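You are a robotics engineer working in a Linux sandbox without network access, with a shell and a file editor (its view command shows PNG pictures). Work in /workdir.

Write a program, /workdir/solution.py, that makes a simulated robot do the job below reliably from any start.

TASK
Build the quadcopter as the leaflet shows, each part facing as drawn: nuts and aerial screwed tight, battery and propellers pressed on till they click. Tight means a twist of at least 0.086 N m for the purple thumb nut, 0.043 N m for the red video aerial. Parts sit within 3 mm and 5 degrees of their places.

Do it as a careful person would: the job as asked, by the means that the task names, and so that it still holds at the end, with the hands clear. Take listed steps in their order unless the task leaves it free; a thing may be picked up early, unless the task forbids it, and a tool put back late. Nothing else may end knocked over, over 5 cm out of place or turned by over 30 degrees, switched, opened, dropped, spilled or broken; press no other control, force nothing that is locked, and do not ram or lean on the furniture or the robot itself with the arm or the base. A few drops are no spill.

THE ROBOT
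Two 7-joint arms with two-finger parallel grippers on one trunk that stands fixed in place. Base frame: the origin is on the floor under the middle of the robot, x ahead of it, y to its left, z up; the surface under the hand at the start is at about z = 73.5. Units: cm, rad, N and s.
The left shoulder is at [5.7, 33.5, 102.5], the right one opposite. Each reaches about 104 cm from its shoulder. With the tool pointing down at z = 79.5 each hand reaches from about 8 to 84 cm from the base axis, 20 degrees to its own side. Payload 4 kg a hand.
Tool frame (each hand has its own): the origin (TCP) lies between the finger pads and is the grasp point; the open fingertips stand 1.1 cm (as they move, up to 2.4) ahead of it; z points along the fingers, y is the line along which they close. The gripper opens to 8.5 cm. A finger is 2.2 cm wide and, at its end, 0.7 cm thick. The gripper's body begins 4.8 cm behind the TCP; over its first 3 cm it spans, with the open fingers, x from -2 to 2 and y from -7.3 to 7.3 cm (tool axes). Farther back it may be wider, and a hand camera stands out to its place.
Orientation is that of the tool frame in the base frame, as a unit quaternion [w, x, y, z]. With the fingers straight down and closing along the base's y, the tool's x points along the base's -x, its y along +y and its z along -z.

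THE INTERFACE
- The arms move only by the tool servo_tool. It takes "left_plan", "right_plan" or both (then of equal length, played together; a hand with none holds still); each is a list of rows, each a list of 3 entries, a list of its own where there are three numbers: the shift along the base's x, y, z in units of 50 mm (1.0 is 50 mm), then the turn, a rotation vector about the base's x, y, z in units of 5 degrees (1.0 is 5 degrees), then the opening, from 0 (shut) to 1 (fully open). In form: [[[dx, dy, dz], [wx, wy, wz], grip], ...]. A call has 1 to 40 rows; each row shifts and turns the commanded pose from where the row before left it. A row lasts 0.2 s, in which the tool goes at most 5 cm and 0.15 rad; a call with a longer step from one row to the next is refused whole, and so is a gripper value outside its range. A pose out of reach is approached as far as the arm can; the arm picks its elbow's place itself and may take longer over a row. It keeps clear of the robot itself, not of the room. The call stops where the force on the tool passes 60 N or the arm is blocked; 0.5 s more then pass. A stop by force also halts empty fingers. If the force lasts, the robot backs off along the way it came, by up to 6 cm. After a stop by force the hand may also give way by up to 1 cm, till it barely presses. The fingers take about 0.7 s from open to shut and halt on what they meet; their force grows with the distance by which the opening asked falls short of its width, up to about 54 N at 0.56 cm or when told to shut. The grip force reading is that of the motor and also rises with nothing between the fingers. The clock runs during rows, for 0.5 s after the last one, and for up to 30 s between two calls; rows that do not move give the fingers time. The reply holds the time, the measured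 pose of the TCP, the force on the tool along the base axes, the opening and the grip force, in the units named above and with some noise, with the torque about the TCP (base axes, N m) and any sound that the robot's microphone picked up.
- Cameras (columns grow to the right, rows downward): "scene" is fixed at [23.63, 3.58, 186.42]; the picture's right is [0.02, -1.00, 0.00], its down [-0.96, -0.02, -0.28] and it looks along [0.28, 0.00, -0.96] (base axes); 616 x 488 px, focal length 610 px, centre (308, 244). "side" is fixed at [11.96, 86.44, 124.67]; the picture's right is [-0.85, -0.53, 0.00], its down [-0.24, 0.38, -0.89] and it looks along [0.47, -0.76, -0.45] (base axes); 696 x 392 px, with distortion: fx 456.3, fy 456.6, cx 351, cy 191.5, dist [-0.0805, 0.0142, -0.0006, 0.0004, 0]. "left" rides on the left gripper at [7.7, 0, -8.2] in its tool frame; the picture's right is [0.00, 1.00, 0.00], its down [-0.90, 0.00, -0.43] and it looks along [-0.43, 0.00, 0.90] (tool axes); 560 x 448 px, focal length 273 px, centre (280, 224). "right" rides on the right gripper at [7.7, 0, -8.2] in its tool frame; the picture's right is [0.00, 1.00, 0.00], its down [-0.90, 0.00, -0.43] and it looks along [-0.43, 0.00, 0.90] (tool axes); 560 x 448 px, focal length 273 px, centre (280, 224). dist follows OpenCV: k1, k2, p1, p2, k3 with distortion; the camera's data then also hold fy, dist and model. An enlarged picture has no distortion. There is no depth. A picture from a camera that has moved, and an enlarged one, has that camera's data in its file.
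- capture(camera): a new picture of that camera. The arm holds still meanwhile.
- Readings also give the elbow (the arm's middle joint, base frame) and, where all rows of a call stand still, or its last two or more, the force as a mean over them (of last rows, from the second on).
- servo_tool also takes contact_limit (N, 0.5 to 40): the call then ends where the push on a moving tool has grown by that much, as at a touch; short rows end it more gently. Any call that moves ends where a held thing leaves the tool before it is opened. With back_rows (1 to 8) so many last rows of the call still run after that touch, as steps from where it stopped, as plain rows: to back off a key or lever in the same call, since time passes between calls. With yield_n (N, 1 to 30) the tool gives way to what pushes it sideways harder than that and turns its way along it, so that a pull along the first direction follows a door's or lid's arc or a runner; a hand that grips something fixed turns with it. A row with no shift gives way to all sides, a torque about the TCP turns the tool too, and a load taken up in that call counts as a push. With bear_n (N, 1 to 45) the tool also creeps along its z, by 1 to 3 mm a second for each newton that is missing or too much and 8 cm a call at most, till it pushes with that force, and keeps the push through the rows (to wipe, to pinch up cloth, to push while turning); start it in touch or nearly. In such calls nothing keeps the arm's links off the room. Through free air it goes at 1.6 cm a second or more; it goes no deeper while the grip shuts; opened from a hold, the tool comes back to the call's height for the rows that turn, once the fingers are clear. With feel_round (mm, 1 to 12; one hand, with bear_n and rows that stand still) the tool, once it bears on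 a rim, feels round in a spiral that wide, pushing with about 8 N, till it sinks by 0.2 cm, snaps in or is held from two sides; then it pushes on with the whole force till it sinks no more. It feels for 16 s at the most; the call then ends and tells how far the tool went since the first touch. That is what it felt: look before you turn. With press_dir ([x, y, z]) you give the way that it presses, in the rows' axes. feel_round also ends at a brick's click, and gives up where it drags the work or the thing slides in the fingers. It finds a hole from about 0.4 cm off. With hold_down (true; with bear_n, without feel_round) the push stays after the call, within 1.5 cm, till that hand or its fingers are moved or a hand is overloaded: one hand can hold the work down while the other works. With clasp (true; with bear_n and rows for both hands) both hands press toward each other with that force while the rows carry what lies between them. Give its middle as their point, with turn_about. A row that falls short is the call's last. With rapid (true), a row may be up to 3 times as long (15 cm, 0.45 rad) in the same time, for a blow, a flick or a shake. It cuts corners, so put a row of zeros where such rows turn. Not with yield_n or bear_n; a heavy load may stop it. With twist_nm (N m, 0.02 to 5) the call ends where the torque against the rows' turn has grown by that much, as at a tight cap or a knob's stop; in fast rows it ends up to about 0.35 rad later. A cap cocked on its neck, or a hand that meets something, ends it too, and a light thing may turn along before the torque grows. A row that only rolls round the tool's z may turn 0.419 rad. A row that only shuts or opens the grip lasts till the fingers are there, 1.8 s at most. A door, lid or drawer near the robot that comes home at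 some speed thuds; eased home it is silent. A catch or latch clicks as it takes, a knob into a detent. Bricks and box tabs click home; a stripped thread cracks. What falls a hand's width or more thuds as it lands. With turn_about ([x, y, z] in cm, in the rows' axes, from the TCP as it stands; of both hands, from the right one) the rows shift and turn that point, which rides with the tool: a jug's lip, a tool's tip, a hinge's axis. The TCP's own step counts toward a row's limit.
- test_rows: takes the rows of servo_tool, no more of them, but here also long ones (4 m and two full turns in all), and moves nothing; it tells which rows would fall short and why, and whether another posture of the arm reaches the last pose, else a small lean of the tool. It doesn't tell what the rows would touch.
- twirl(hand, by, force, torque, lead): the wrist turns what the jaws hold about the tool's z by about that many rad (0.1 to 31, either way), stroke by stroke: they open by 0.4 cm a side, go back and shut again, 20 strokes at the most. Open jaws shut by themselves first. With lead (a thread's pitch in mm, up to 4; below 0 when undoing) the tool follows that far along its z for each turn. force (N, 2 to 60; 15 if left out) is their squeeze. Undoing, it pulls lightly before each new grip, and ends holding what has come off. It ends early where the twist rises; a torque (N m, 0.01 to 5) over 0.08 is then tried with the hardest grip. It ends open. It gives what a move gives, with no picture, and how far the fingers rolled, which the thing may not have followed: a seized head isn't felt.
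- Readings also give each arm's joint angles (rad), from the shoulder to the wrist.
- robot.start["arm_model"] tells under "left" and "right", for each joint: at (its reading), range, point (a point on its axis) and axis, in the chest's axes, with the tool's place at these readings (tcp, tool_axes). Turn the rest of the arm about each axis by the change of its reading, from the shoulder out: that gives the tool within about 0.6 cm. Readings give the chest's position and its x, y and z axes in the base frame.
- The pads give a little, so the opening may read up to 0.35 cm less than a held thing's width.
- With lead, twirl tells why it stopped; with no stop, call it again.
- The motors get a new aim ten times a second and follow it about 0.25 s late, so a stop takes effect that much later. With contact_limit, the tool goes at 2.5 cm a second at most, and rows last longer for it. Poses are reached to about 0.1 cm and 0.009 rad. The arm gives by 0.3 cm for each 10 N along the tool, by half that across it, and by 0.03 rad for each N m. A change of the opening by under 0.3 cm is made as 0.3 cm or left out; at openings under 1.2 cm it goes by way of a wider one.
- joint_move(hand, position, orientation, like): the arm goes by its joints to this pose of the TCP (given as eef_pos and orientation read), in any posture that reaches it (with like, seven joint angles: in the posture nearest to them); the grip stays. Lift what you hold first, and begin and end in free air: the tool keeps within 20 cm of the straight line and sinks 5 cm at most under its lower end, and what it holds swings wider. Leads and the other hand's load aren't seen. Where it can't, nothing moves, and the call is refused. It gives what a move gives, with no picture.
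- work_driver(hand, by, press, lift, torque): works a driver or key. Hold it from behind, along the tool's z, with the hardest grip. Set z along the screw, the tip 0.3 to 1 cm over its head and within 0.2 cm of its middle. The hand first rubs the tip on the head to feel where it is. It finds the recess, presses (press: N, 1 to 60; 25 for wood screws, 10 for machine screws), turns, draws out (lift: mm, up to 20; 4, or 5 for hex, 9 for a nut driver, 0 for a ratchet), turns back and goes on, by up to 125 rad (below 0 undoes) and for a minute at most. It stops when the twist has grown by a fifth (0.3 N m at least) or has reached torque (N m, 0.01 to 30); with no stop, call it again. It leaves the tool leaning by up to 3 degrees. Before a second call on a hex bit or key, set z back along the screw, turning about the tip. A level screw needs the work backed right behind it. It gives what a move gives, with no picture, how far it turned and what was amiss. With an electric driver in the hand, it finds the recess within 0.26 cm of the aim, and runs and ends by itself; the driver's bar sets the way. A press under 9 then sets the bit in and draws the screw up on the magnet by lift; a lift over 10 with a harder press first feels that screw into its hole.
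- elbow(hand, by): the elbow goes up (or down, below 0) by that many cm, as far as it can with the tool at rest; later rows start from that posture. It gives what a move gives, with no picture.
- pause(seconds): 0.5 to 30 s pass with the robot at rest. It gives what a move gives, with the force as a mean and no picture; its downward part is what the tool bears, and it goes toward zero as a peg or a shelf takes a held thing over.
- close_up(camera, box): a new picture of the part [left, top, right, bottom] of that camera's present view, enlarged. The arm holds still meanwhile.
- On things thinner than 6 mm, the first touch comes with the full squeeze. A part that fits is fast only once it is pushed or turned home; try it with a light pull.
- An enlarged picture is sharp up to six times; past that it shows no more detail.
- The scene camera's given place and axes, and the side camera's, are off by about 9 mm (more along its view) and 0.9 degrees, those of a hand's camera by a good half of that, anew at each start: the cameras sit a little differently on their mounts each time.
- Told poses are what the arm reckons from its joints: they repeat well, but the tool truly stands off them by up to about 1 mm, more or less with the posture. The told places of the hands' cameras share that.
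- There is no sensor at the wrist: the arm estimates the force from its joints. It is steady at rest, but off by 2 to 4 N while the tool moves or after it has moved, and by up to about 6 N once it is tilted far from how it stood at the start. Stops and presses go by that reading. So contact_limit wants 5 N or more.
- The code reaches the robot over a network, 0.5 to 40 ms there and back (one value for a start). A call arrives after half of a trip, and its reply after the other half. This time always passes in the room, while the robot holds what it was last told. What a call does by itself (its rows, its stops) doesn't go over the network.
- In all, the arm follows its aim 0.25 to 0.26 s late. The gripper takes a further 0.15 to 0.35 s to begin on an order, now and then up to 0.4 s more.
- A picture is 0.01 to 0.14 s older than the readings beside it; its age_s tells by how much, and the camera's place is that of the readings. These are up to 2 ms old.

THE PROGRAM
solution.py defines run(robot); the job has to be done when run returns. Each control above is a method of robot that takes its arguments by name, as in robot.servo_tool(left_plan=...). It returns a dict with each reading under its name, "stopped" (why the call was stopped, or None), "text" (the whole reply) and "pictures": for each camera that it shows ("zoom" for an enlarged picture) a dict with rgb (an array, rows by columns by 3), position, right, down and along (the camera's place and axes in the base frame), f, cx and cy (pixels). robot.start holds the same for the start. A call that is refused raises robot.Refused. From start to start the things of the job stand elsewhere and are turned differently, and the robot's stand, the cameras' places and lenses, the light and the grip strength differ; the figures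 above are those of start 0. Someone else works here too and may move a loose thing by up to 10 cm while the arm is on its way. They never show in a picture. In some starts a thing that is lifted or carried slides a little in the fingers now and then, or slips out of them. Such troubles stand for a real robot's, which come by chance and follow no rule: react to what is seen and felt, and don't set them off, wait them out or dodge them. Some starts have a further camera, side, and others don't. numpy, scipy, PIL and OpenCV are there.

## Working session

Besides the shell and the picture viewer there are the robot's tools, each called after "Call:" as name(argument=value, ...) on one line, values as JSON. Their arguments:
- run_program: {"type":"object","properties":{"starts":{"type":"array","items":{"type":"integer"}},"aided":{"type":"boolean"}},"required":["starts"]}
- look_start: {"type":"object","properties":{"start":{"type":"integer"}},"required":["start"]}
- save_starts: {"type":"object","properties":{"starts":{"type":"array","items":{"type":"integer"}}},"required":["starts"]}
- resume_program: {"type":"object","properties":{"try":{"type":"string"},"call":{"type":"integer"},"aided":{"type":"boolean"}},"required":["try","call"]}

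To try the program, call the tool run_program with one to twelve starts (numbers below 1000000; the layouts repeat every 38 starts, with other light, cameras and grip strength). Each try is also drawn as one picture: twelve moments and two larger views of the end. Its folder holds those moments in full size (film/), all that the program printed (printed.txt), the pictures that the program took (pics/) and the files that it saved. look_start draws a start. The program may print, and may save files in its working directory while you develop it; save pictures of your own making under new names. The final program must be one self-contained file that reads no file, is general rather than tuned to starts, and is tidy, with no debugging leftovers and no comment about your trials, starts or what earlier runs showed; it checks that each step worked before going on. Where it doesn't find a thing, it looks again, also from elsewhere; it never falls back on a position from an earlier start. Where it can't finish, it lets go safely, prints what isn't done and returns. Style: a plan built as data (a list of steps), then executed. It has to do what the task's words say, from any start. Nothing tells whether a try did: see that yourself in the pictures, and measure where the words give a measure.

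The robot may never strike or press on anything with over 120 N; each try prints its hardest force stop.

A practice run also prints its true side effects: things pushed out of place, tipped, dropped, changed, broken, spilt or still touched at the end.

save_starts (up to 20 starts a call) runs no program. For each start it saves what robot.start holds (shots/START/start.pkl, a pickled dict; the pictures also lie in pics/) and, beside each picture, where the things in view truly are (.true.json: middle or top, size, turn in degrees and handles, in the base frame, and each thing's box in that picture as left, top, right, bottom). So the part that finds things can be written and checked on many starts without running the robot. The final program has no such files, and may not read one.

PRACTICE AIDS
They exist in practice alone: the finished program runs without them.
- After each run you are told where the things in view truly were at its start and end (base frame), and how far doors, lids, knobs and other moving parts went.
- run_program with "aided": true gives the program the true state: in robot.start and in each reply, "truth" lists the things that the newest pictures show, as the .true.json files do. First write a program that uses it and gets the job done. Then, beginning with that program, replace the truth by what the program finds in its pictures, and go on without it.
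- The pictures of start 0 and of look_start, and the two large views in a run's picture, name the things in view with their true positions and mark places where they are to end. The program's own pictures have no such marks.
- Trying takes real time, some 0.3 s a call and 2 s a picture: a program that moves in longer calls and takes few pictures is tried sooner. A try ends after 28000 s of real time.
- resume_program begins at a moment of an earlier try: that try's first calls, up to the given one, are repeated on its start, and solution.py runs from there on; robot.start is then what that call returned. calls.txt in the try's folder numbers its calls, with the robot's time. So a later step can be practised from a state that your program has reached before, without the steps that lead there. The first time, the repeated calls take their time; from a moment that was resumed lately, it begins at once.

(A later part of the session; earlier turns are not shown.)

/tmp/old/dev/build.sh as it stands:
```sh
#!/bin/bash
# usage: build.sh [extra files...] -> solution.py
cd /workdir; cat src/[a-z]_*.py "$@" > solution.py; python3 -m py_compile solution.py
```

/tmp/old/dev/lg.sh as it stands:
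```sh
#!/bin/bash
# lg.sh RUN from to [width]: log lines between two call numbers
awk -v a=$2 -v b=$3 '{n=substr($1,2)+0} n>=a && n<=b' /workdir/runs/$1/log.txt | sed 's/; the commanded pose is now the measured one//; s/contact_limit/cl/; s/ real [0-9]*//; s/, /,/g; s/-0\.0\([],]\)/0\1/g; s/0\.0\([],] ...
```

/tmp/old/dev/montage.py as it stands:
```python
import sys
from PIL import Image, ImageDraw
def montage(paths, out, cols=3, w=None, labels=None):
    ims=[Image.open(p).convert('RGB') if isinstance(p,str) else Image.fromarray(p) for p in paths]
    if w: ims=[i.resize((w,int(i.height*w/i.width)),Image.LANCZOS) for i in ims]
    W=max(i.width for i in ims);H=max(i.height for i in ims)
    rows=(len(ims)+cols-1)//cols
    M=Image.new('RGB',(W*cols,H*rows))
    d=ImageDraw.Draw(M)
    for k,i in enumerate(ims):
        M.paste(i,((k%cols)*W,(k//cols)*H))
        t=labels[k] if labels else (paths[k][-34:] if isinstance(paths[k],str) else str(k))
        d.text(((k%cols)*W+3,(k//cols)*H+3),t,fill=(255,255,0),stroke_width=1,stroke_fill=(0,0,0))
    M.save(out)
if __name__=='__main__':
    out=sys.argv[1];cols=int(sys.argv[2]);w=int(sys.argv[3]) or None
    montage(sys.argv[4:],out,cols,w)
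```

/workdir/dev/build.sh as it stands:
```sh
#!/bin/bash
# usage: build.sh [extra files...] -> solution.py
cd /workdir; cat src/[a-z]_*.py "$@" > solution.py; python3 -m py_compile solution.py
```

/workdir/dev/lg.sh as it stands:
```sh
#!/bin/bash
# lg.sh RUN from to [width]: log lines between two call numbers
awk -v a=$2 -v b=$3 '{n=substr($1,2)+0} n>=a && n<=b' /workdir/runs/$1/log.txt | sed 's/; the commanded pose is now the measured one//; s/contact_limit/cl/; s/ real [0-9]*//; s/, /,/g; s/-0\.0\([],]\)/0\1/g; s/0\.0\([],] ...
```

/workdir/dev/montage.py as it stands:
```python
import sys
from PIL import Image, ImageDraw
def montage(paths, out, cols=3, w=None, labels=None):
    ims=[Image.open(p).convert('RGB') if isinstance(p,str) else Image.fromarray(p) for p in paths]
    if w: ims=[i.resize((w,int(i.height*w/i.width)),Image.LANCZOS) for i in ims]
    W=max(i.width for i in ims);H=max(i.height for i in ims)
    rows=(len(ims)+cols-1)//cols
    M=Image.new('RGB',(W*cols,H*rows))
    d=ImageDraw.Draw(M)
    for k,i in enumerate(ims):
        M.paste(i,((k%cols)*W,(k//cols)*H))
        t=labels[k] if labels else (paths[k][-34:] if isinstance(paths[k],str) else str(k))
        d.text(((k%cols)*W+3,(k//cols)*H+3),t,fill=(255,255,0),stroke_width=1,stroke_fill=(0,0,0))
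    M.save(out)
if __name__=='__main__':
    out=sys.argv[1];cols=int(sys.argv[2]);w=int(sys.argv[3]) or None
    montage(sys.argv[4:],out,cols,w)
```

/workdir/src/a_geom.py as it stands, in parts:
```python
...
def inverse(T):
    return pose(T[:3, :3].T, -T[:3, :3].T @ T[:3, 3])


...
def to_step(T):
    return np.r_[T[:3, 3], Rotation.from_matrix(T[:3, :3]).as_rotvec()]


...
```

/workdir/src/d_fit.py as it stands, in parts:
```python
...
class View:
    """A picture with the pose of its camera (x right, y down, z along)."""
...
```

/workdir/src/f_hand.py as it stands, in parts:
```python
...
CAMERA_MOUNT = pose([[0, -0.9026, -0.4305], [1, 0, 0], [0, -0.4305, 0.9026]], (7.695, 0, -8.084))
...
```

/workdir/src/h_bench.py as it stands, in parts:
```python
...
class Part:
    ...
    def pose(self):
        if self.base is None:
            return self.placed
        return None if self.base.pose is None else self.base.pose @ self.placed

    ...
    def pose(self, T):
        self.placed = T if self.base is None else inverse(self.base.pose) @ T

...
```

```bash
cd /workdir; grep TROUBLE runs/051_*/log.txt | cut -c10-200; grep -l 'hardest press' runs/051_*/log.txt; grep -c 'out of reach' runs/051_*/log.txt | tr '\n' ' '
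```

```text
start155/log.txt:[133] TROUBLE the red arm is not where it was
start155/log.txt:[618] TROUBLE the yellow propeller has slid in the fingers
start159/log.txt:[119] TROUBLE the fingers did not get hold of the driver board
start159/log.txt:[306] TROUBLE the top plate has slid in the fingers
start162/log.txt:[135] TROUBLE the driver board has slid in the fingers
start162/log.txt:[296] TROUBLE the top plate has slid in the fingers
start162/log.txt:[505] TROUBLE the thumb nut slipped out of the fingers
start167/log.txt:[144] TROUBLE the camera is not where it was
start168/log.txt:[58] TROUBLE the red arm is not where it was
start168/log.txt:[107] TROUBLE the fingers did not get hold of the thumb nut
start168/log.txt:[156] TROUBLE the fingers did not get hold of the thumb nut
start168/log.txt:[217] TROUBLE the fingers did not get hold of the thumb nut
start168/log.txt:[266] TROUBLE the fingers did not get hold of the thumb nut
start168/log.txt:[315] TROUBLE the fingers did not get hold of the thumb nut
start168/log.txt:[364] TROUBLE the fingers did not get hold of the thumb nut
start168/log.txt:[413] TROUBLE the fingers did not get hold of the thumb nut
start168/log.txt:[462] TROUBLE the fingers did not get hold of the thumb nut
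start168/log.txt:[511] TROUBLE the fingers did not get hold of the thumb nut
start170/log.txt:[71] TROUBLE the blue propeller is not where it was
start173/log.txt:[65] TROUBLE the red arm slipped out of the fingers
start173/log.txt:[221] TROUBLE the white arm is not where it was
start173/log.txt:[319] TROUBLE the top plate has slid in the fingers
start177/log.txt:[571] TROUBLE the battery is not where it was
start177/log.txt:[710] TROUBLE the blue propeller has slid in the fingers
start179/log.txt:[198] TROUBLE the white arm is not where it was
runs/051_start155/log.txt:0 runs/051_start157/log.txt:0 runs/051_start159/log.txt:1 runs/051_start161/log.txt:0 runs/051_start162/log.txt:0 runs/051_start167/log.txt:0 runs/051_start168/log.txt:0 runs/051_start170/log.txt:0 runs/051_start173/log.txt:0 runs/051_start176/log.txt:0 runs/051_start177/log.txt:0 runs/051_start179/log.txt:0 
```

```bash
cd /workdir && dev/lg.sh 051_start168 54 135 200 | grep -v 'fit#.*pin_down' | cut -c1-200
```

```text
[55] WORLD leaflet[89.8,5.8,-2.7] bottom plate[54.2,-5.0,-179.7] top plate[45.8,41.9,-19.4] yellow propeller[56.5,-45.7,86.4] yellow propeller[40.7,-26.2,61.8] blue propeller[57.8,-23.9,42.6] blue pro
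[55] STATE survey 
[55] > prepare_site
[55] > move_aside red arm[41.7,-5.4,76.0]
[55] > take red arm[41.7,-5.4,76.0] right lean0/0 open3.1 cost0.00
[56] l 27  t122 p[37.95,53.99,105.6] e[-0.14,-0.1,0.11] w8.52 F[-0.6,-0.9,1.3]
[57] r 26  t128 p[41.82,-7.7,81.41] e[-0.1,-0.23,-0.16] w4.13 F[-1.2,0.3,0.1]
[58]   fit#58 spot red arm score 0.03 n1116 d[0.36,-0.21,0] rot[0,0,-1.2]
[58] TROUBLE the red arm is not where it was
[58] > let_go left
[58] > let_go right
[59] r 6  t130 p[41.83,-7.66,91.55] e[-0.1,-0.23,-0.11] w4.13 F[-1.0,1.0,-1.6]
[60] r 26  t136 p[38.0,-53.93,105.38] e[-0.1,-0.15,-0.23] w4.13 F[0.1,2.4,-1.6]
[60] > review
[61] l 2  t137 p[37.95,54.02,112.07] e[-0.14,-0.07,0.1] w8.52 F[-1.4,-0.6,-0.3]
[62] l joint_move {'hand': 'left','position': [45,32,112.0],'orientation': [0,0,1,0],'like': [-0.2,0.5,-0.8,1.3,0.3,1.4,2.5]} t141 p[45.01,31.74,111.27] e[0,0,0] w8.52 F[0.4,0.6,-0.2]
[63] l 39  t149 p[54.86,55.77,112.03] e[-0.14,-0.23,0.03] w8.52 F[-0.1,-0.8,0.5]
[66] l 10  t152 p[55.05,30.05,111.95] e[-0.1,-0.18,-0.02] w8.52 F[0.2,0.1,1.0]
[69] l 26  t158 p[55.02,5.08,111.96] e[-0.08,-0.09,-0.06] w8.52 F[0.3,0.2,0.9]
[72] l 9  t160 p[54.97,30.04,112.04] e[-0.1,-0.05,-0.02] w8.52 F[-0.2,-1.5,-0.3]
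[75] l 11  t163 p[37.99,54.0,105.47] e[-0.11,-0.05,-0.05] w8.52 F[-1.4,-1.4,-0.1]
[76] r 2  t164 p[38.02,-53.97,112.08] e[-0.08,-0.19,-0.14] w4.13 F[-1.7,1.0,-2.2]
[77] r joint_move {'hand': 'right','position': [45,-32,112.0],'orientation': [0,0,1,0],'like': [-0.2,0.5,-0.8,1.3,0.3,1.4,2.5]} t167 p[44.93,-32.0,112.02] e[0,0,0] w4.13 F[0.2,0,-2.1]
[78] r 39  t176 p[55.09,-56.15,112.03] e[0.09,-0.15,0.03] w8.52 F[-1.9,1.9,-1.4]
[81] r 10  t179 p[55.09,-29.84,111.91] e[0.18,0.01,-0.06] w8.52 F[-1.8,-1.4,-1.0]
[84] r 27  t185 p[55.03,-4.98,111.96] e[0.2,0.03,-0.1] w8.52 F[-0.7,-0.6,-1.7]
[87] r 10  t187 p[54.97,-30.04,111.99] e[0.17,-0.01,-0.11] w8.52 F[-0.9,1.3,-1.0]
[89] > examine red arm[36.7,-1.8,76.0]
[90] r 11  t197 p[37.97,-53.98,105.49] e[0.14,0,-0.12] w8.52 F[-0.5,1.3,-0.6]
[91] l 19  t201 p[33.24,-1.69,86.21] e[-0.16,-0.19,-0.12] w8.52 F[-0.9,0.9,1.0]
[93] l 13  t204 p[35.37,-4.89,86.33] e[-0.06,-0.19,-0.05] w8.52 F[-0.6,0.2,0]
[95] l 13  t208 p[39.1,-4.18,86.18] e[-0.01,-0.16,-0.13] w8.52 F[-1.1,0.2,-0.5]
[97] l 13  t211 p[39.65,-0.41,86.3] e[-0.07,-0.14,-0.1] w8.52 F[-0.4,-1.0,0.3]
[99] l 13  t214 p[36.41,1.55,86.36] e[-0.03,-0.08,0] w8.52 F[-0.7,-1.9,0.6]
[100] < examine 1.0
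[100] WORLD leaflet[89.8,5.8,-2.7] bottom plate[54.2,-5.0,-179.8] top plate[45.8,41.9,-19.4] yellow propeller[56.5,-45.7,86.4] yellow propeller[40.7,-26.2,61.8] blue propeller[57.8,-23.9,42.6] blue pr
[100] STATE review 
[100] > prepare_site
[100] > move_aside thumb nut[42.3,2.5,74.4]
[100] > take thumb nut[42.3,2.5,74.4] left lean0/0 open3.0 cost0.00
[101] l 20  t229 p[42.2,2.5,81.47] e[-0.11,-0.11,0] w4.03 F[-0.5,0.1,-0.2]
[102]   fit#102 spot thumb nut score 0.91 n428 d[0.1,0.01,0] rot[0,0,-5.0]
[103] l 2  t230 p[42.41,2.57,79.41] e[-0.09,-0.07,-0.07] w3.05 F[-0.9,-0.8,1.6]
[104] l 3 {'cl': 8} t232 p[42.37,2.54,77.03] e[-0.1,-0.07,-0.02] w3.05 F[-1.6,-1.0,1.0]
[105] l 1  t233 p[42.38,2.54,77.02] e[-0.09,-0.07,-0.03] w0.0 F[-1.6,-1.0,1.2]
[106] l 1  t234 p[42.38,2.54,77.02] e[-0.09,-0.07,-0.03] w3.07 F[-1.6,-0.9,1.2]
[107] l 2  t235 p[42.36,2.6,82.0] e[-0.12,-0.01,0] w3.07 F[0.1,-0.7,-1.4]
[107] TROUBLE the fingers did not get hold of the thumb nut
[107] > let_go left
[108] l 5  t237 p[42.35,2.49,91.49] e[-0.13,-0.12,-0.01] w3.07 F[-0.3,-0.1,0.4]
[108] > let_go right
[109] l 18  t241 p[38.06,54.02,105.41] e[-0.07,-0.1,-0.1] w3.07 F[-1.2,-1.2,-0.5]
[109] > review
[110] l 2  t242 p[38.02,53.99,112.01] e[-0.11,-0.13,-0.09] w3.07 F[-0.4,0,0.2]
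[111] l joint_move {'hand': 'left','position': [45,32,112.0],'orientation': [0,0,1,0],'like': [-0.2,0.5,-0.8,1.3,0.3,1.4,2.5]} t245 p[44.72,32.25,111.32] e[0,0,0] w3.07 F[-0.2,0.7,0.3]
[112] l 39  t254 p[54.91,55.96,112.04] e[-0.09,-0.04,0.04] w8.47 F[-1.3,-1.9,-0.2]
[115] l 10  t257 p[54.99,29.99,112.0] e[-0.1,-0.05,0.04] w8.47 F[-0.3,-0.5,0.5]
[118] l 26  t262 p[54.98,5.02,112.05] e[-0.11,-0.04,0.09] w8.47 F[-0.8,0.3,-0.3]
[121] l 9  t265 p[54.99,30.02,112.04] e[-0.12,-0.02,0.13] w8.47 F[0,-1.7,-0.3]
[124] l 11  t268 p[38.02,54.01,105.45] e[-0.1,-0.01,0.08] w8.47 F[-0.8,-1.2,0.7]
[125] r 2  t269 p[38.01,-53.98,112.04] e[0.18,0,-0.09] w8.52 F[-0.3,0.9,-2.5]
[126] r joint_move {'hand': 'right','position': [45,-32,112.0],'orientation': [0,0,1,0],'like': [-0.2,0.5,-0.8,1.3,0.3,1.4,2.5]} t272 p[44.91,-32.05,112.05] e[0,0,0] w8.52 F[-1.5,-0.3,-1.2]
[127] r 39  t280 p[55.09,-56.15,111.98] e[0.09,-0.15,-0.02] w8.52 F[-1.1,2.5,-1.0]
[130] r 10  t283 p[54.99,-29.93,112.07] e[0.08,-0.09,0.04] w8.52 F[-0.9,0,-1.6]
[133] r 27  t289 p[55.06,-4.9,112.03] e[0.14,0.01,0.07] w8.52 F[-0.9,-0.4,-1.0]
```

```bash
cd /workdir && cat dev/show.py | head -30; for n in 151 212 261 310 359 408 457 506; do dev/lg.sh 051_start168 $((n-1)) $((n+4)) 120 | grep -v 'WORLD\|STATE\|examine\|prepare\|move_aside'; done | head -60; python3 dev/show.py 051_start168 102r 102 151r 151
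```

```text
"""show.py RUN n1 n2 ... : overlay of the fits on pictures n (append 'r' for raw)"""
import os
exec(open('/workdir/dev/lib.py').read())
KN={k.name:k for k,_ in INVENTORY}
def rundir(r): return sorted(glob.glob(f'/workdir/runs/{r}*'))[0] if not os.path.isdir(f'/workdir/runs/{r}') else f'/workdir/runs/{r}'
import os
def getview(d,n):
    m=pickle.load(open(f'{d}/v/{n}.pkl','rb')); T=m['told']
    v=View(dict(rgb=cv2.imread(f'{d}/v/{n}.png')[...,::-1].copy(),position=T[:3,3],right=T[:3,0],down=T[:3,1],along=T[:3,2],f=m['f'],cx=m['centre'][0]+.5,cy=m['centre'][1]+.5))
    v.camera=m['camera']; v.tool=m['tool']; v.width=m['width']; v.n=n; return v
def getfits(d):
    out=[]
    if os.path.exists(f'{d}/fits.pkl'):
      with open(f'{d}/fits.pkl','rb') as f:
        while True:
            try: out.append(pickle.load(f))
            except EOFError: break
    return out
def sh(x): return KN[x].shape if isinstance(x,str) else Shape([Solid(r,p) for r,p in x])
if __name__=='__main__':
    d=rundir(sys.argv[1]); F=getfits(d); ims=[]
    for a in sys.argv[2:]:
        n=int(a.rstrip('r')); v=getview(d,n); im=cv2.resize((255*(v.rgb/255.)**0.8).astype(np.uint8),None,fx=1,fy=1)
        if not a.endswith('r'):
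            last={f['name']:f for f in F if f['n']==n}
            for f in last.values(): im=draw(v,sh(f['shape']),f['pose'],[(sh(s),T) for s,T in f['others']],im=im)
        ims.append(im)
    montage(ims,'/workdir/dev/m.png',min(3,len(ims)) if len(ims)!=4 else 2,None,sys.argv[2:])
[150] l 23  t334 p[42.22,2.54,81.5] e[-0.19,0.02,0.11] w4.08 F[-2.1,0,0]
[151]   fit#151 spot thumb nut score 0.91 n427 d[0.03,0.07,0] rot[0,0,23.0]
[152] l 2  t336 p[42.33,2.65,79.55] e[-0.23,0.1,0.18] w3.07 F[0.5,-0.1,0.5]
[153] l 3 {'cl': 8} t338 p[42.37,2.51,76.87] e[-0.23,0.04,0.07] w3.07 F[-0.1,0.9,1.3]
[154] l 1  t339 p[42.37,2.49,76.95] e[-0.23,0.02,0.15] w0.0 F[0,-0.3,2.8]
[155] l 1  t340 p[42.36,2.49,76.94] e[-0.24,0.02,0.14] w3.07 F[-0.3,0,1.0]
[211] l 22  t478 p[42.22,2.4,81.38] e[-0.11,-0.16,-0.14] w4.03 F[0.2,-0.6,-1.6]
[212]   fit#212 spot thumb nut score 0.92 n426 d[0.05,0.06,0] rot[0,0,12.9]
[213] l 2  t479 p[42.48,2.49,79.6] e[-0.03,-0.19,-0.01] w3.05 F[-1.0,-0.3,0.7]
[214] l 3 {'cl': 8} t481 p[42.39,2.53,76.86] e[-0.04,-0.18,-0.13] w3.05 F[-0.2,-0.9,0.8]
[215] l 1  t482 p[42.38,2.49,76.98] e[-0.05,-0.22,-0.01] w0.0 F[0.1,-0.6,3.0]
[216] l 1  t483 p[42.32,2.56,76.9] e[-0.11,-0.15,-0.09] w3.07 F[-0.2,-0.1,1.1]
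[260] l 26  t586 p[42.27,2.43,81.43] e[-0.14,-0.01,0.05] w4.03 F[-1.0,-0.6,0.3]
[261]   fit#261 spot thumb nut score 0.91 n404 d[0.01,0.09,0] rot[0,0,15.4]
[262] l 2  t587 p[42.35,2.69,79.51] e[-0.16,0.12,0.08] w3.05 F[-1.3,0.5,0.1]
[263] l 3 {'cl': 8} t589 p[42.37,2.53,76.98] e[-0.15,0.08,0.08] w3.05 F[0.3,-0.5,0.8]
[264] l 1  t590 p[42.36,2.53,76.97] e[-0.16,0.08,0.07] w0.0 F[0.4,-0.3,0.8]
[265] l 1  t592 p[42.36,2.53,76.98] e[-0.16,0.08,0.08] w3.07 F[0.2,-0.4,0.8]
[309] l 22  t693 p[42.46,2.38,81.47] e[0.24,-0.27,0.08] w4.03 F[-0.5,0,0.2]
[310]   fit#310 spot thumb nut score 0.93 n420 d[0.04,0.08,0] rot[0,0,3.3]
[311] l 2  t695 p[42.35,2.62,79.52] e[0.21,-0.2,0.12] w3.05 F[0.2,-1.6,0.7]
[312] l 3 {'cl': 8} t696 p[42.43,2.56,76.93] e[0.25,-0.19,0.08] w3.05 F[-1.0,-0.4,2.2]
[313] l 1  t697 p[42.42,2.54,76.97] e[0.24,-0.21,0.12] w0.0 F[-0.5,0.5,2.5]
[314] l 1  t699 p[42.41,2.54,76.95] e[0.23,-0.21,0.1] w3.07 F[-0.8,-0.1,0.6]
[358] l 22  t796 p[42.35,2.57,81.43] e[-0.17,0.17,0.02] w4.01 F[-1.3,0.3,0.7]
[359]   fit#359 spot thumb nut score 0.88 n425 d[0.05,0.08,0] rot[0,0,0.5]
[360] l 2  t798 p[42.34,2.6,79.54] e[-0.23,0.21,0.08] w3.0 F[-0.8,0.2,1.5]
[361] l 3 {'cl': 8} t800 p[42.43,2.6,76.94] e[-0.19,0.25,0.04] w3.0 F[-1.2,-0.1,1.8]
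[362] l 1  t801 p[42.41,2.61,76.94] e[-0.21,0.26,0.04] w0.0 F[-0.1,-0.2,0.3]
[363] l 1  t802 p[42.41,2.61,76.93] e[-0.21,0.26,0.03] w3.07 F[-0.2,-0.5,0]
[407] l 23  t902 p[42.37,2.44,81.36] e[-0.06,-0.2,0] w4.08 F[-1.1,0.6,0.1]
[408]   fit#408 spot thumb nut score 0.90 n452 d[0.01,0.08,0] rot[0,0,10.4]
[409] l 2  t903 p[42.34,2.65,79.49] e[-0.1,-0.15,0.01] w3.07 F[-0.1,-0.3,0.9]
[410] l 3 {'cl': 8} t904 p[42.38,2.61,76.89] e[-0.1,-0.15,-0.08] w3.07 F[-0.8,-1.1,0.8]
[411] l 1  t906 p[42.38,2.6,77.01] e[-0.1,-0.16,0.04] w0.0 F[-0.6,-0.6,0.3]
[412] l 1  t907 p[42.37,2.6,77.0] e[-0.11,-0.16,0.03] w3.07 F[-0.8,-0.2,0.2]
[456] l 23  t1006 p[42.32,2.52,81.48] e[-0.23,0.02,-0.02] w4.08 F[0,-0.4,0.2]
[457]   fit#457 spot thumb nut score 0.90 n447 d[0.03,0.07,0] rot[0,0,-5.9]
[458] l 2  t1007 p[42.41,2.56,79.44] e[-0.19,0,-0.05] w3.07 F[-1.1,-1.8,0.4]
[459] l 3 {'cl': 8} t1009 p[42.36,2.61,76.96] e[-0.21,0.03,-0.06] w3.07 F[-0.2,-0.4,0.3]
[460] l 1  t1010 p[42.37,2.61,76.96] e[-0.2,0.03,-0.06] w0.0 F[-0.4,-0.7,0.2]
[461] l 1  t1012 p[42.36,2.61,76.96] e[-0.21,0.03,-0.06] w3.07 F[0,-0.9,-0.2]
[505] l 22  t1110 p[42.41,2.59,81.4] e[0.12,0.26,-0.04] w4.03 F[-0.5,0,0.2]
[506]   fit#506 spot thumb nut score 0.91 n398 d[-0.03,0.03,0] rot[0,0,-4.0]
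[507] l 2  t1111 p[42.4,2.58,79.49] e[0.16,0.29,-0.03] w3.05 F[-2.3,-0.7,0.9]
[508] l 3 {'cl': 8} t1113 p[42.36,2.57,76.95] e[0.16,0.3,-0.05] w3.05 F[-0.6,0.1,0.1]
[509] l 1  t1114 p[42.37,2.57,76.96] e[0.17,0.3,-0.04] w0.0 F[0.2,-1.7,0.1]
[510] l 1  t1115 p[42.36,2.57,76.96] e[0.16,0.3,-0.04] w3.07 F[0,-1.4,-0.2]
```

View /workdir/dev/m.png

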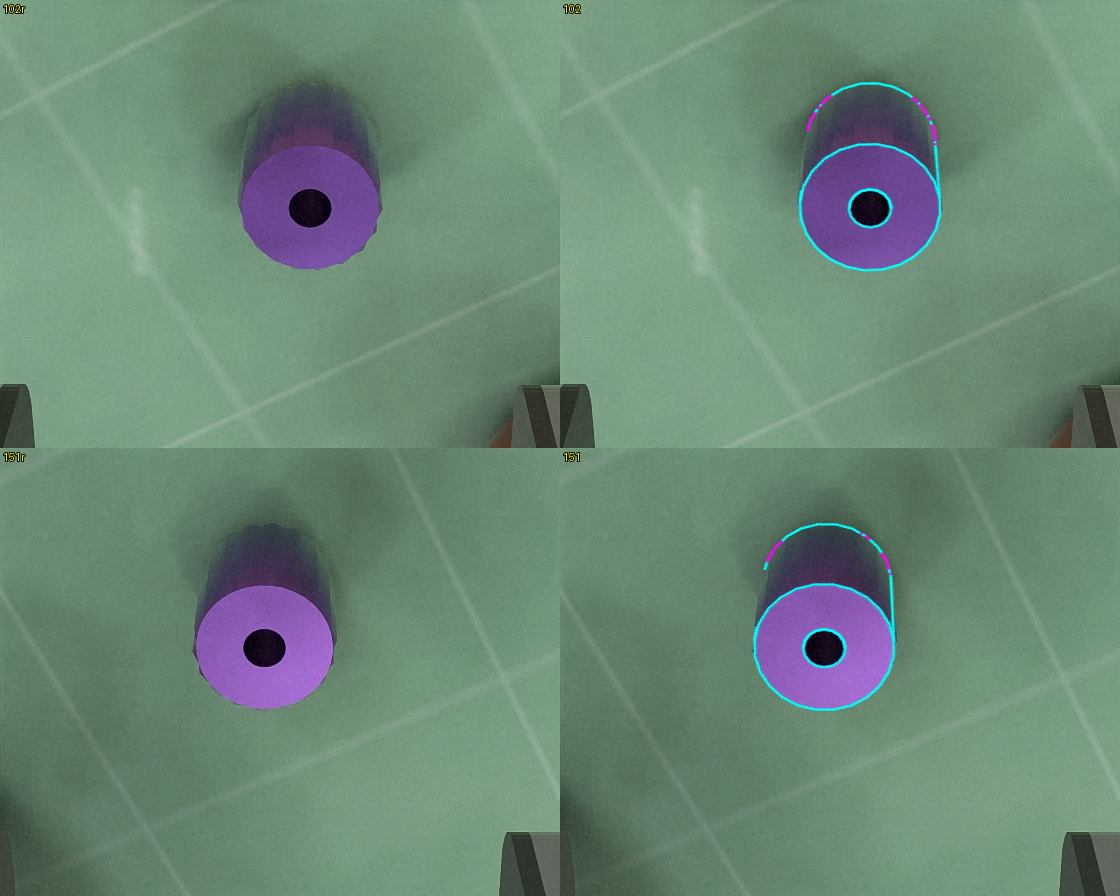

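```bash
cd /workdir && sed -n 100,108p runs/051_start168/calls.txt; cat > dev/x4.py <<'E'
def run(robot):
    def shot(tag):
        p=robot.capture(camera='left')['pictures']['left']; cv2.imwrite(f'{tag}.png',p['rgb'][...,::-1])
        p=robot.close_up(camera='left',box=[140,200,420,424])['pictures']['zoom']; cv2.imwrite(f'{tag}z.png',p['rgb'][...,::-1])
    print(robot.start['text'][:700])
    shot('a')
    for i,g in enumerate((0.25,0.17,0.0)):
        r=robot.servo_tool(left_plan=[[[0,0,0],[0,0,0],g]]); print(g,r['left_grip_width'],r['left_finger_force'],r['left_eef_pos'],r['left_contact_force'],r['stopped'],r.get('heard')); shot(f'b{i}')
E
dev/build.sh dev/x4.py
```

```text
100 214.0 s close_up
101 228.9 s servo_tool
102 229.0 s close_up
103 230.0 s servo_tool
104 231.5 s servo_tool
105 232.8 s servo_tool
106 234.2 s servo_tool
107 235.1 s servo_tool
108 236.7 s servo_tool
```

Call:
resume_program(try="051_start168", call=104)

```text
start 168: the program ran to its end; ended at 236 s after 11 calls; force stops 0; side effects: none; picture: runs/052_start168/film.png
truly, at the start (base frame, cm): drone bottom plate middle [54.3, -5.0, 76.2], turned -90.0 degrees; blue motor driver board middle [65.1, 8.7, 74.1], turned -74.0 degrees; purple flight controller middle [56.6, 20.6, 74.1], turned 161.0 degrees; small drone camera middle [35.7, -16.9, 74.8], turned -162.0 degrees; drone top plate middle [45.9, 41.9, 74.1], turned 70.0 degrees; red motor arm middle [41.7, -5.4, 76.0], turned 94.0 degrees; red motor arm middle [72.6, -1.6, 76.0], turned -122.0 degrees; white motor arm middle [49.0, 9.1, 76.0], turned -11.0 degrees; white motor arm middle [56.3, 29.9, 76.0], turned -3.0 degrees; purple thumb nut middle [37.8, 22.5, 74.4], turned 157.0 degrees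; purple thumb nut middle [39.7, 12.9, 74.4], turned 111.0 degrees; purple thumb nut middle [42.4, 2.4, 74.4], turned 39.0 degrees; purple thumb nut middle [54.9, 3.7, 74.4], turned -82.0 degrees; red video aerial middle [71.9, 25.8, 74.3], turned -174.0 degrees; grey flight battery middle [69.9, -13.4, 75.0], turned 153.0 degrees; yellow propeller middle [40.8, -28.8, 74.6], turned -59.0 degrees
truly, at the end (base frame, cm): drone bottom plate middle [54.3, -5.0, 76.2], turned -90.0 degrees; blue motor driver board middle [65.1, 8.7, 74.1], turned -74.0 degrees; purple flight controller middle [56.6, 20.6, 74.1], turned 161.0 degrees; small drone camera middle [35.7, -16.9, 74.8], turned -162.0 degrees; drone top plate middle [45.9, 41.9, 74.1], turned 70.0 degrees; red motor arm middle [36.7, -1.9, 76.0], turned 89.0 degrees; red motor arm middle [72.6, -1.6, 76.0], turned -122.0 degrees; white motor arm middle [49.0, 9.1, 76.0], turned -11.0 degrees; white motor arm middle [56.3, 29.9, 76.0], turned -3.0 degrees; purple thumb nut middle [37.8, 22.5, 74.4], turned 157.0 degrees; purple thumb nut middle [39.7, 12.9, 74.4], turned 111.0 degrees; purple thumb nut middle [42.4, 2.4, 74.4], turned 39.0 degrees; purple thumb nut middle [54.9, 3.7, 74.4], turned -82.0 degrees; red video aerial middle [71.9, 25.8, 74.3], turned -174.0 degrees; grey flight battery middle [69.9, -13.4, 75.0], turned 153.0 degrees; yellow propeller middle [40.8, -28.8, 74.6], turned -59.0 degrees
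time: 231.5
left_eef_pos: [42.67, 2.27, 77.73]
left_orientation: [0.001, 0.97, -0.245, -0.001]
left_contact_force: [-1.6, -1.0, 1.0]
left_wrist_torque: [0.14, -0.18, -0.14]
left_grip_width: 3.05
left_finger_force: 0.1
left_joint angles: [0.597, 0.752, -0.145, 1.73, 0.154, 0.67, -0.33]
left_elbow: [30.0, 17.29, 133.21]
right_eef_pos: [38.12, -53.9, 105.45]
right_orientation: [0.003, 0.704, 0.71, -0.001]
right_contact_force: [-0.8, 0.2, -0.4]
right_wrist_torque: [-0.13, -0.07, 0.09]
right_grip_width: 8.52
right_finger_force: 0.1
right_joint angles: [-0.932, 0.211, -0.44, 1.614, 0.096, 1.332, 2.058]
right_elbow: [10.6, -40.2, 143.69]
left joints allow a turn about the tool's z of: [4.189, -3.84
0.25 2.11 0.1 [42.67, 2.26, 77.72] [-1.8, -1.0, 1.0] None None
0.17 1.44 0.0 [42.67, 2.26, 77.72] [-1.6, -0.9, 1.1] None None
0.0 0.0 32.8 [42.67, 2.26, 77.72] [-1.7, -0.9, 1.1] None None
```

```bash
cd /workdir && ls runs/052_start168/pics | head; cat runs/051_start168/pics/000_left.json 2>/dev/null | head -c 900; echo; for f in runs/0[2-5]*/log.txt; do echo ${f:5:12} $(grep joint_move $f | sed -n '3,4p' | grep -o ' p\[[^]]*\]' | tr '\n' ' '); done | awk 'NF>1' | tr -d '\n' | sed 's/\(0[2-5][0-9]_s\)tart/\n\1/g' | awk -F'[][,]' '{d=($2-45)^2+(($3>0?$3:-$3)-32)^2+($4-112)^2; e=($6-45)^2+(($7>0?$7:-$7)-32)^2+($8-112)^2; if (d>0.05||e>0.05) print}' | head -40
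```

```text
130_left.json
130_left.png
131_zoom.json
131_zoom.png
133_left.json
133_left.png
134_zoom.json
134_zoom.png
136_left.json
136_left.png
{"position": [42.96, 20.52, 112.97], "right": [-0.0014, 1.0, 0.0008], "down": [0.9033, 0.0009, 0.429], "along": [0.429, 0.0014, -0.9033], "f": 272.6, "cx": 280.0, "cy": 224.0, "age_s": 0.044}

028_s9/l p[45.23,31.87,111.9] p[44.96,-32.07,112.03]
031_s17/ p[45.02,32.03,111.94] p[44.74,-31.8,111.57]
050_s135 p[44.96,-31.97,111.94]
051_s168 p[45.01,31.74,111.27] p[44.93,-32.0,112.02]
```

```bash
cd /workdir && cat src/a_geom.py | sed -n '/^class View/,$p'; grep -n 'class View' src/*.py; grep -n 'CAMERA_MOUNT\|\.bias\|\.correction\|\.told\|\.mount\b' src/*.py | cut -c1-170
```

```text
src/d_fit.py:11:class View:
src/d_fit.py:16:        self.told = pose(Rotation.from_matrix(axes).as_matrix(), picture["position"])
src/d_fit.py:17:        self.camera = self.told @ correction
src/f_hand.py:7:CAMERA_MOUNT = pose([[0, -0.9026, -0.4305], [1, 0, 0], [0, -0.4305, 0.9026]], (7.695, 0, -8.084))
src/f_hand.py:50:        self.correction = np.eye(4)
src/f_hand.py:51:        self.bias = np.zeros(3)
src/f_hand.py:67:        return pose(rotation, self.reading("eef_pos") + self.bias)
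src/f_hand.py:76:        return CAMERA_MOUNT @ self.correction
src/f_hand.py:181:        return T @ shift(*-apply(self.mount, (0, 0, distance)))
src/f_hand.py:190:        view = View(picture, self.correction)
src/f_hand.py:191:        view.tool, view.fingers = view.told @ inverse(CAMERA_MOUNT), fingers(round(10 * self.width))
src/f_hand.py:192:        self.bias = view.tool[:3, 3] - self.reading("eef_pos")
src/f_hand.py:199:        local = apply(inverse(self.tool @ self.mount), points)
src/f_hand.py:208:        seen = [(view.told, apply(inverse(view.camera) @ T, corners)) for view, T in sightings]
src/f_hand.py:220:        self.correction = from_step(solution.x[:6])
src/k_look.py:35:                view.camera = view.told @ hand.correction
src/z_run.py:29:            *[(f"mounting the {step.name}", partial(builder.mount, step), builder.recover) for step in PLAN]]
```

Call:
save_starts(starts=[168,17,9,190,191,192,193,194,195,196,197,198,199,200,201,202,203,204,205,206])

```text
shots/168: start.pkl, pics/000_scene.true.json, pics/000_right.true.json, pics/000_left.true.json, pics/000_side.true.json
shots/17: start.pkl, pics/000_scene.true.json, pics/000_right.true.json, pics/000_left.true.json, pics/000_side.true.json
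shots/9: start.pkl, pics/000_scene.true.json, pics/000_right.true.json, pics/000_left.true.json, pics/000_side.true.json
shots/190: start.pkl, pics/000_scene.true.json, pics/000_right.true.json, pics/000_left.true.json, pics/000_side.true.json
shots/191: start.pkl, pics/000_scene.true.json, pics/000_right.true.json, pics/000_left.true.json, pics/000_side.true.json
shots/192: start.pkl, pics/000_scene.true.json, pics/000_right.true.json, pics/000_left.true.json, pics/000_side.true.json
shots/193: start.pkl, pics/000_scene.true.json, pics/000_right.true.json, pics/000_left.true.json, pics/000_side.true.json
shots/194: start.pkl, pics/000_scene.true.json, pics/000_right.true.json, pics/000_left.true.json, pics/000_side.true.json
shots/195: start.pkl, pics/000_scene.true.json, pics/000_right.true.json, pics/000_left.true.json, pics/000_side.true.json
shots/196: start.pkl, pics/000_scene.true.json, pics/000_right.true.json, pics/000_left.true.json, pics/000_side.true.json
shots/197: start.pkl, pics/000_scene.true.json, pics/000_right.true.json, pics/000_left.true.json, pics/000_side.true.json
shots/198: start.pkl, pics/000_scene.true.json, pics/000_right.true.json, pics/000_left.true.json, pics/000_side.true.json
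shots/199: start.pkl, pics/000_scene.true.json, pics/000_right.true.json, pics/000_left.true.json, pics/000_side.true.json
shots/200: start.pkl, pics/000_scene.true.json, pics/000_right.true.json, pics/000_left.true.json, pics/000_side.true.json
shots/201: start.pkl, pics/000_scene.true.json, pics/000_right.true.json, pics/000_left.true.json, pics/000_side.true.json
shots/202: start.pkl, pics/000_scene.true.json, pics/000_right.true.json, pics/000_left.true.json, pics/000_side.true.json
shots/203: start.pkl, pics/000_scene.true.json, pics/000_right.true.json, pics/000_left.true.json, pics/000_side.true.json
shots/204: start.pkl, pics/000_scene.true.json, pics/000_right.true.json, pics/000_left.true.json, pics/000_side.true.json
shots/205: start.pkl, pics/000_scene.true.json, pics/000_right.true.json, pics/000_left.true.json, pics/000_side.true.json
shots/206: start.pkl, pics/000_scene.true.json, pics/000_right.true.json, pics/000_left.true.json, pics/000_side.true.json
```

```bash
cd /workdir && cat > dev/t18.py <<'E'
exec(open('/workdir/dev/lib.py').read())
for f in sorted(glob.glob('/workdir/shots/*/start.pkl'),key=lambda f:int(f.split('/')[-2])):
    s=pickle.load(open(f,'rb')); line=f.split('/')[-2].rjust(4)
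    for n in ('left','right'):
        T=pose(Rotation.from_quat(np.roll(s[n+'_orientation'],-1)).as_matrix(),s[n+'_eef_pos']); p=s['pictures'][n]
        M=inverse(T)@View(p).told; d=to_step(inverse(CAMERA_MOUNT)@M)
        line+=f" | {M[:3,3].round(2)} {np.degrees(d[3:]).round(1)} f{p['f']:.0f}"
    print(line.replace('  ',' '))
E
python3 dev/t18.py
```

```text
  0 | [ 7.75 0.05 -8.08] [0.1 0. 0.1] f273 | [ 7.71 -0.1 -8.14] [ 0.1 -0. -0. ] f273
  1 | [ 7.7  0.09 -8.06] [0.1 0. 0.2] f273 | [ 7.78 -0.  -8.12] [-0.  0.  0.1] f273
  2 | [ 7.75 0.02 -8.07] [ 0.1 -0. -0. ] f273 | [ 7.71 -0.12 -8.14] [ 0.  0.1 -0.1] f273
  3 | [ 7.61 0.03 -8.08] [ 0.1 -0.1 -0.1] f273 | [ 7.73 0.12 -8.08] [ 0.1 -0.1 -0.1] f273
  4 | [ 7.73 0.03 -8.09] [0.1 0. 0. ] f273 | [ 7.75 -0.09 -8.11] [-0. 0. -0.] f273
  5 | [ 7.64 -0.03 -8.09] [0.1 0.2 0.1] f273 | [ 7.68 0.09 -8.16] [0.1 0.1 0.1] f273
  6 | [ 7.77 0.04 -8.05] [0.1 0. 0. ] f273 | [ 7.77 -0.11 -8.13] [ 0.  0.1 -0. ] f273
  7 | [ 7.63 -0.03 -8.08] [-0.1 0.1 -0.1] f273 | [ 7.64 0.07 -8.12] [-0.1 0. -0.1] f273
  8 | [ 7.75 0.05 -8.08] [-0. -0. 0.] f273 | [ 7.73 -0.07 -8.16] [ 0. -0. 0.] f273
  9 | [ 7.96 0.04 -7.98] [-0. -0.1 0. ] f273 | [ 7.72 -0.07 -8.14] [-0. -0. -0.] f273
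 10 | [ 7.76 0.02 -8.05] [-0.1 -0.  0.1] f273 | [ 7.72 -0.1 -8.16] [-0.1 0.  0. ] f273
 11 | [ 7.61 0.05 -8.04] [-0.1 0.1 0.1] f273 | [ 7.76 0.11 -8.11] [-0.1 0.1 0.1] f273
 12 | [ 7.62 -0.06 -8.05] [-0. -0. -0.1] f273 | [ 7.61 0.09 -8.13] [-0. -0.1 -0. ] f273
 13 | [ 7.67 0.05 -8.09] [-0.1 0. -0.2] f273 | [ 7.76 0.05 -8.11] [-0.  0.1 -0.1] f273
 14 | [ 7.76 0.03 -8.05] [-0.  0. -0.1] f273 | [ 7.72 -0.08 -8.13] [-0. 0. 0.] f273
 15 | [ 7.7 -0.04 -8.08] [ 0. -0.1 -0. ] f273 | [ 7.6  0.  -8.12] [ 0. -0. -0.] f273
 16 | [ 7.63 0.01 -8.08] [0.1 0. 0.1] f273 | [ 7.72 0.06 -8.12] [0. 0. 0.1] f273
 17 | [ 7.65 0.07 -8.04] [-0. -0. -0.] f273 | [ 7.56 0.07 -7.7 ] [ 0. -0. -0.] f273
 18 | [ 7.63 -0.03 -8.04] [-0. 0. 0.] f273 | [ 7.6  0.1 -8.03] [ 0. -0. -0.] f273
 19 | [ 7.76 -0.02 -8.05] [-0.1 -0.  0. ] f273 | [ 7.66 -0.14 -8.12] [-0.1 -0. -0.1] f273
 20 | [ 7.62 -0.06 -8.08] [ 0.1 -0. -0.1] f273 | [ 7.66 0.06 -8.1 ] [ 0.  0.1 -0. ] f273
 21 | [ 7.66 -0.08 -8.1 ] [0.1 0. 0.1] f273 | [ 7.59 -0.01 -8.11] [ 0.1 -0. -0. ] f273
 22 | [ 7.72 0.08 -8.07] [-0. -0. -0.] f273 | [ 7.79 -0.01 -8.12] [-0. -0. -0.1] f273
 23 | [ 7.71 0.09 -8.04] [-0.  0. -0.1] f273 | [ 7.8 -0.01 -8.15] [ 0. -0. -0.1] f273
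 24 | [ 7.6 -0.02 -8.02] [ 0. -0. -0.] f273 | [ 7.64 0.09 -8.12] [ 0. -0.1 0. ] f273
 25 | [ 7.62 0.08 -8.06] [ 0. 0. -0.] f273 | [ 7.77 0.03 -8.14] [-0. 0. -0.] f273
 26 | [ 7.77 -0.04 -8.06] [0. 0. 0.] f273 | [ 7.66 -0.08 -8.12] [ 0.  0.1 -0.1] f273
 27 | [ 7.78 0.  -8.08] [ 0.1 0. -0.1] f273 | [ 7.66 -0.1 -8.11] [ 0.1 0. -0.2] f273
 168 | [ 7.38 0.07 -7.41] [0.1 0. 0.1] f273 | [ 7.79 -0.03 -8.12] [ 0.1 -0. -0. ] f273
 190 | [ 7.69 0.06 -8.08] [0.1 0. 0.1] f273 | [ 7.79 -0.  -8.14] [0. 0.1 0. ] f273
 191 | [ 7.67 0.06 -8.06] [-0.  0.1 -0. ] f273 | [ 7.76 0.01 -8.11] [-0. 0. -0.] f273
 192 | [ 7.64 -0.02 -8.07] [-0. -0.1 0.1] f273 | [ 7.66 0.06 -8.11] [ 0. -0. -0.] f273
 193 | [ 7.69 0.05 -8.07] [-0.  0.1 0. ] f273 | [ 7.79 -0.01 -8.13] [ 0.  0.1 -0. ] f273
 194 | [ 7.71 -0.09 -8.04] [-0. -0. -0.] f273 | [ 7.55 -0.04 -8.13] [ 0.1 -0. -0.1] f273
 195 | [ 7.63 0.03 -8.09] [-0. -0.  0.1] f273 | [ 7.67 0.07 -8.11] [ 0. -0. 0.] f273
 196 | [ 7.6 -0.01 -8.05] [ 0. -0. 0.] f273 | [ 7.6  0.08 -8.11] [ 0. -0. -0.] f273
 197 | [ 7.68 -0.09 -8.05] [-0. -0.1 -0.1] f273 | [ 7.58 0.  -8.11] [-0. -0. -0.2] f273
 198 | [ 7.7  0.09 -8.09] [ 0.1 -0.  0.1] f273 | [ 7.77 -0.03 -8.11] [ 0. -0.  0.1] f273
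 199 | [ 7.65 0.01 -8.02] [-0.1 -0.1 -0. ] f273 | [ 7.65 0.14 -8.15] [-0. -0.1 0. ] f273
 200 | [ 7.63 0.02 -8.09] [ 0.  0.1 -0. ] f273 | [ 7.68 0.06 -8.14] [ 0.  0.1 -0. ] f273
 201 | [ 7.7 -0.09 -8.09] [0.1 0. 0. ] f273 | [ 7.62 -0.09 -8.12] [0. 0.1 0. ] f273
 202 | [ 7.7 -0.07 -8.07] [ 0.1 -0.  0.1] f273 | [ 7.61 -0.04 -8.12] [ 0.1 -0.  0.1] f273
 203 | [ 7.65 -0.04 -8.06] [-0.1 -0.  0.1] f273 | [ 7.6  0.01 -8.11] [-0.1 -0.  0.1] f273
 204 | [ 7.62 -0.06 -8.06] [ 0.1 0.1 -0. ] f273 | [ 7.61 0.05 -8.15] [ 0.1 -0.  0. ] f273
 205 | [ 7.64 -0.03 -8.07] [ 0.1 -0. -0.1] f273 | [ 7.66 0.05 -8.1 ] [ 0.1 -0. -0. ] f273
 206 | [ 7.78 0.02 -8.04] [-0.1 0. -0. ] f273 | [ 7.73 -0.12 -8.13] [-0.1 0.1 -0. ] f273
```

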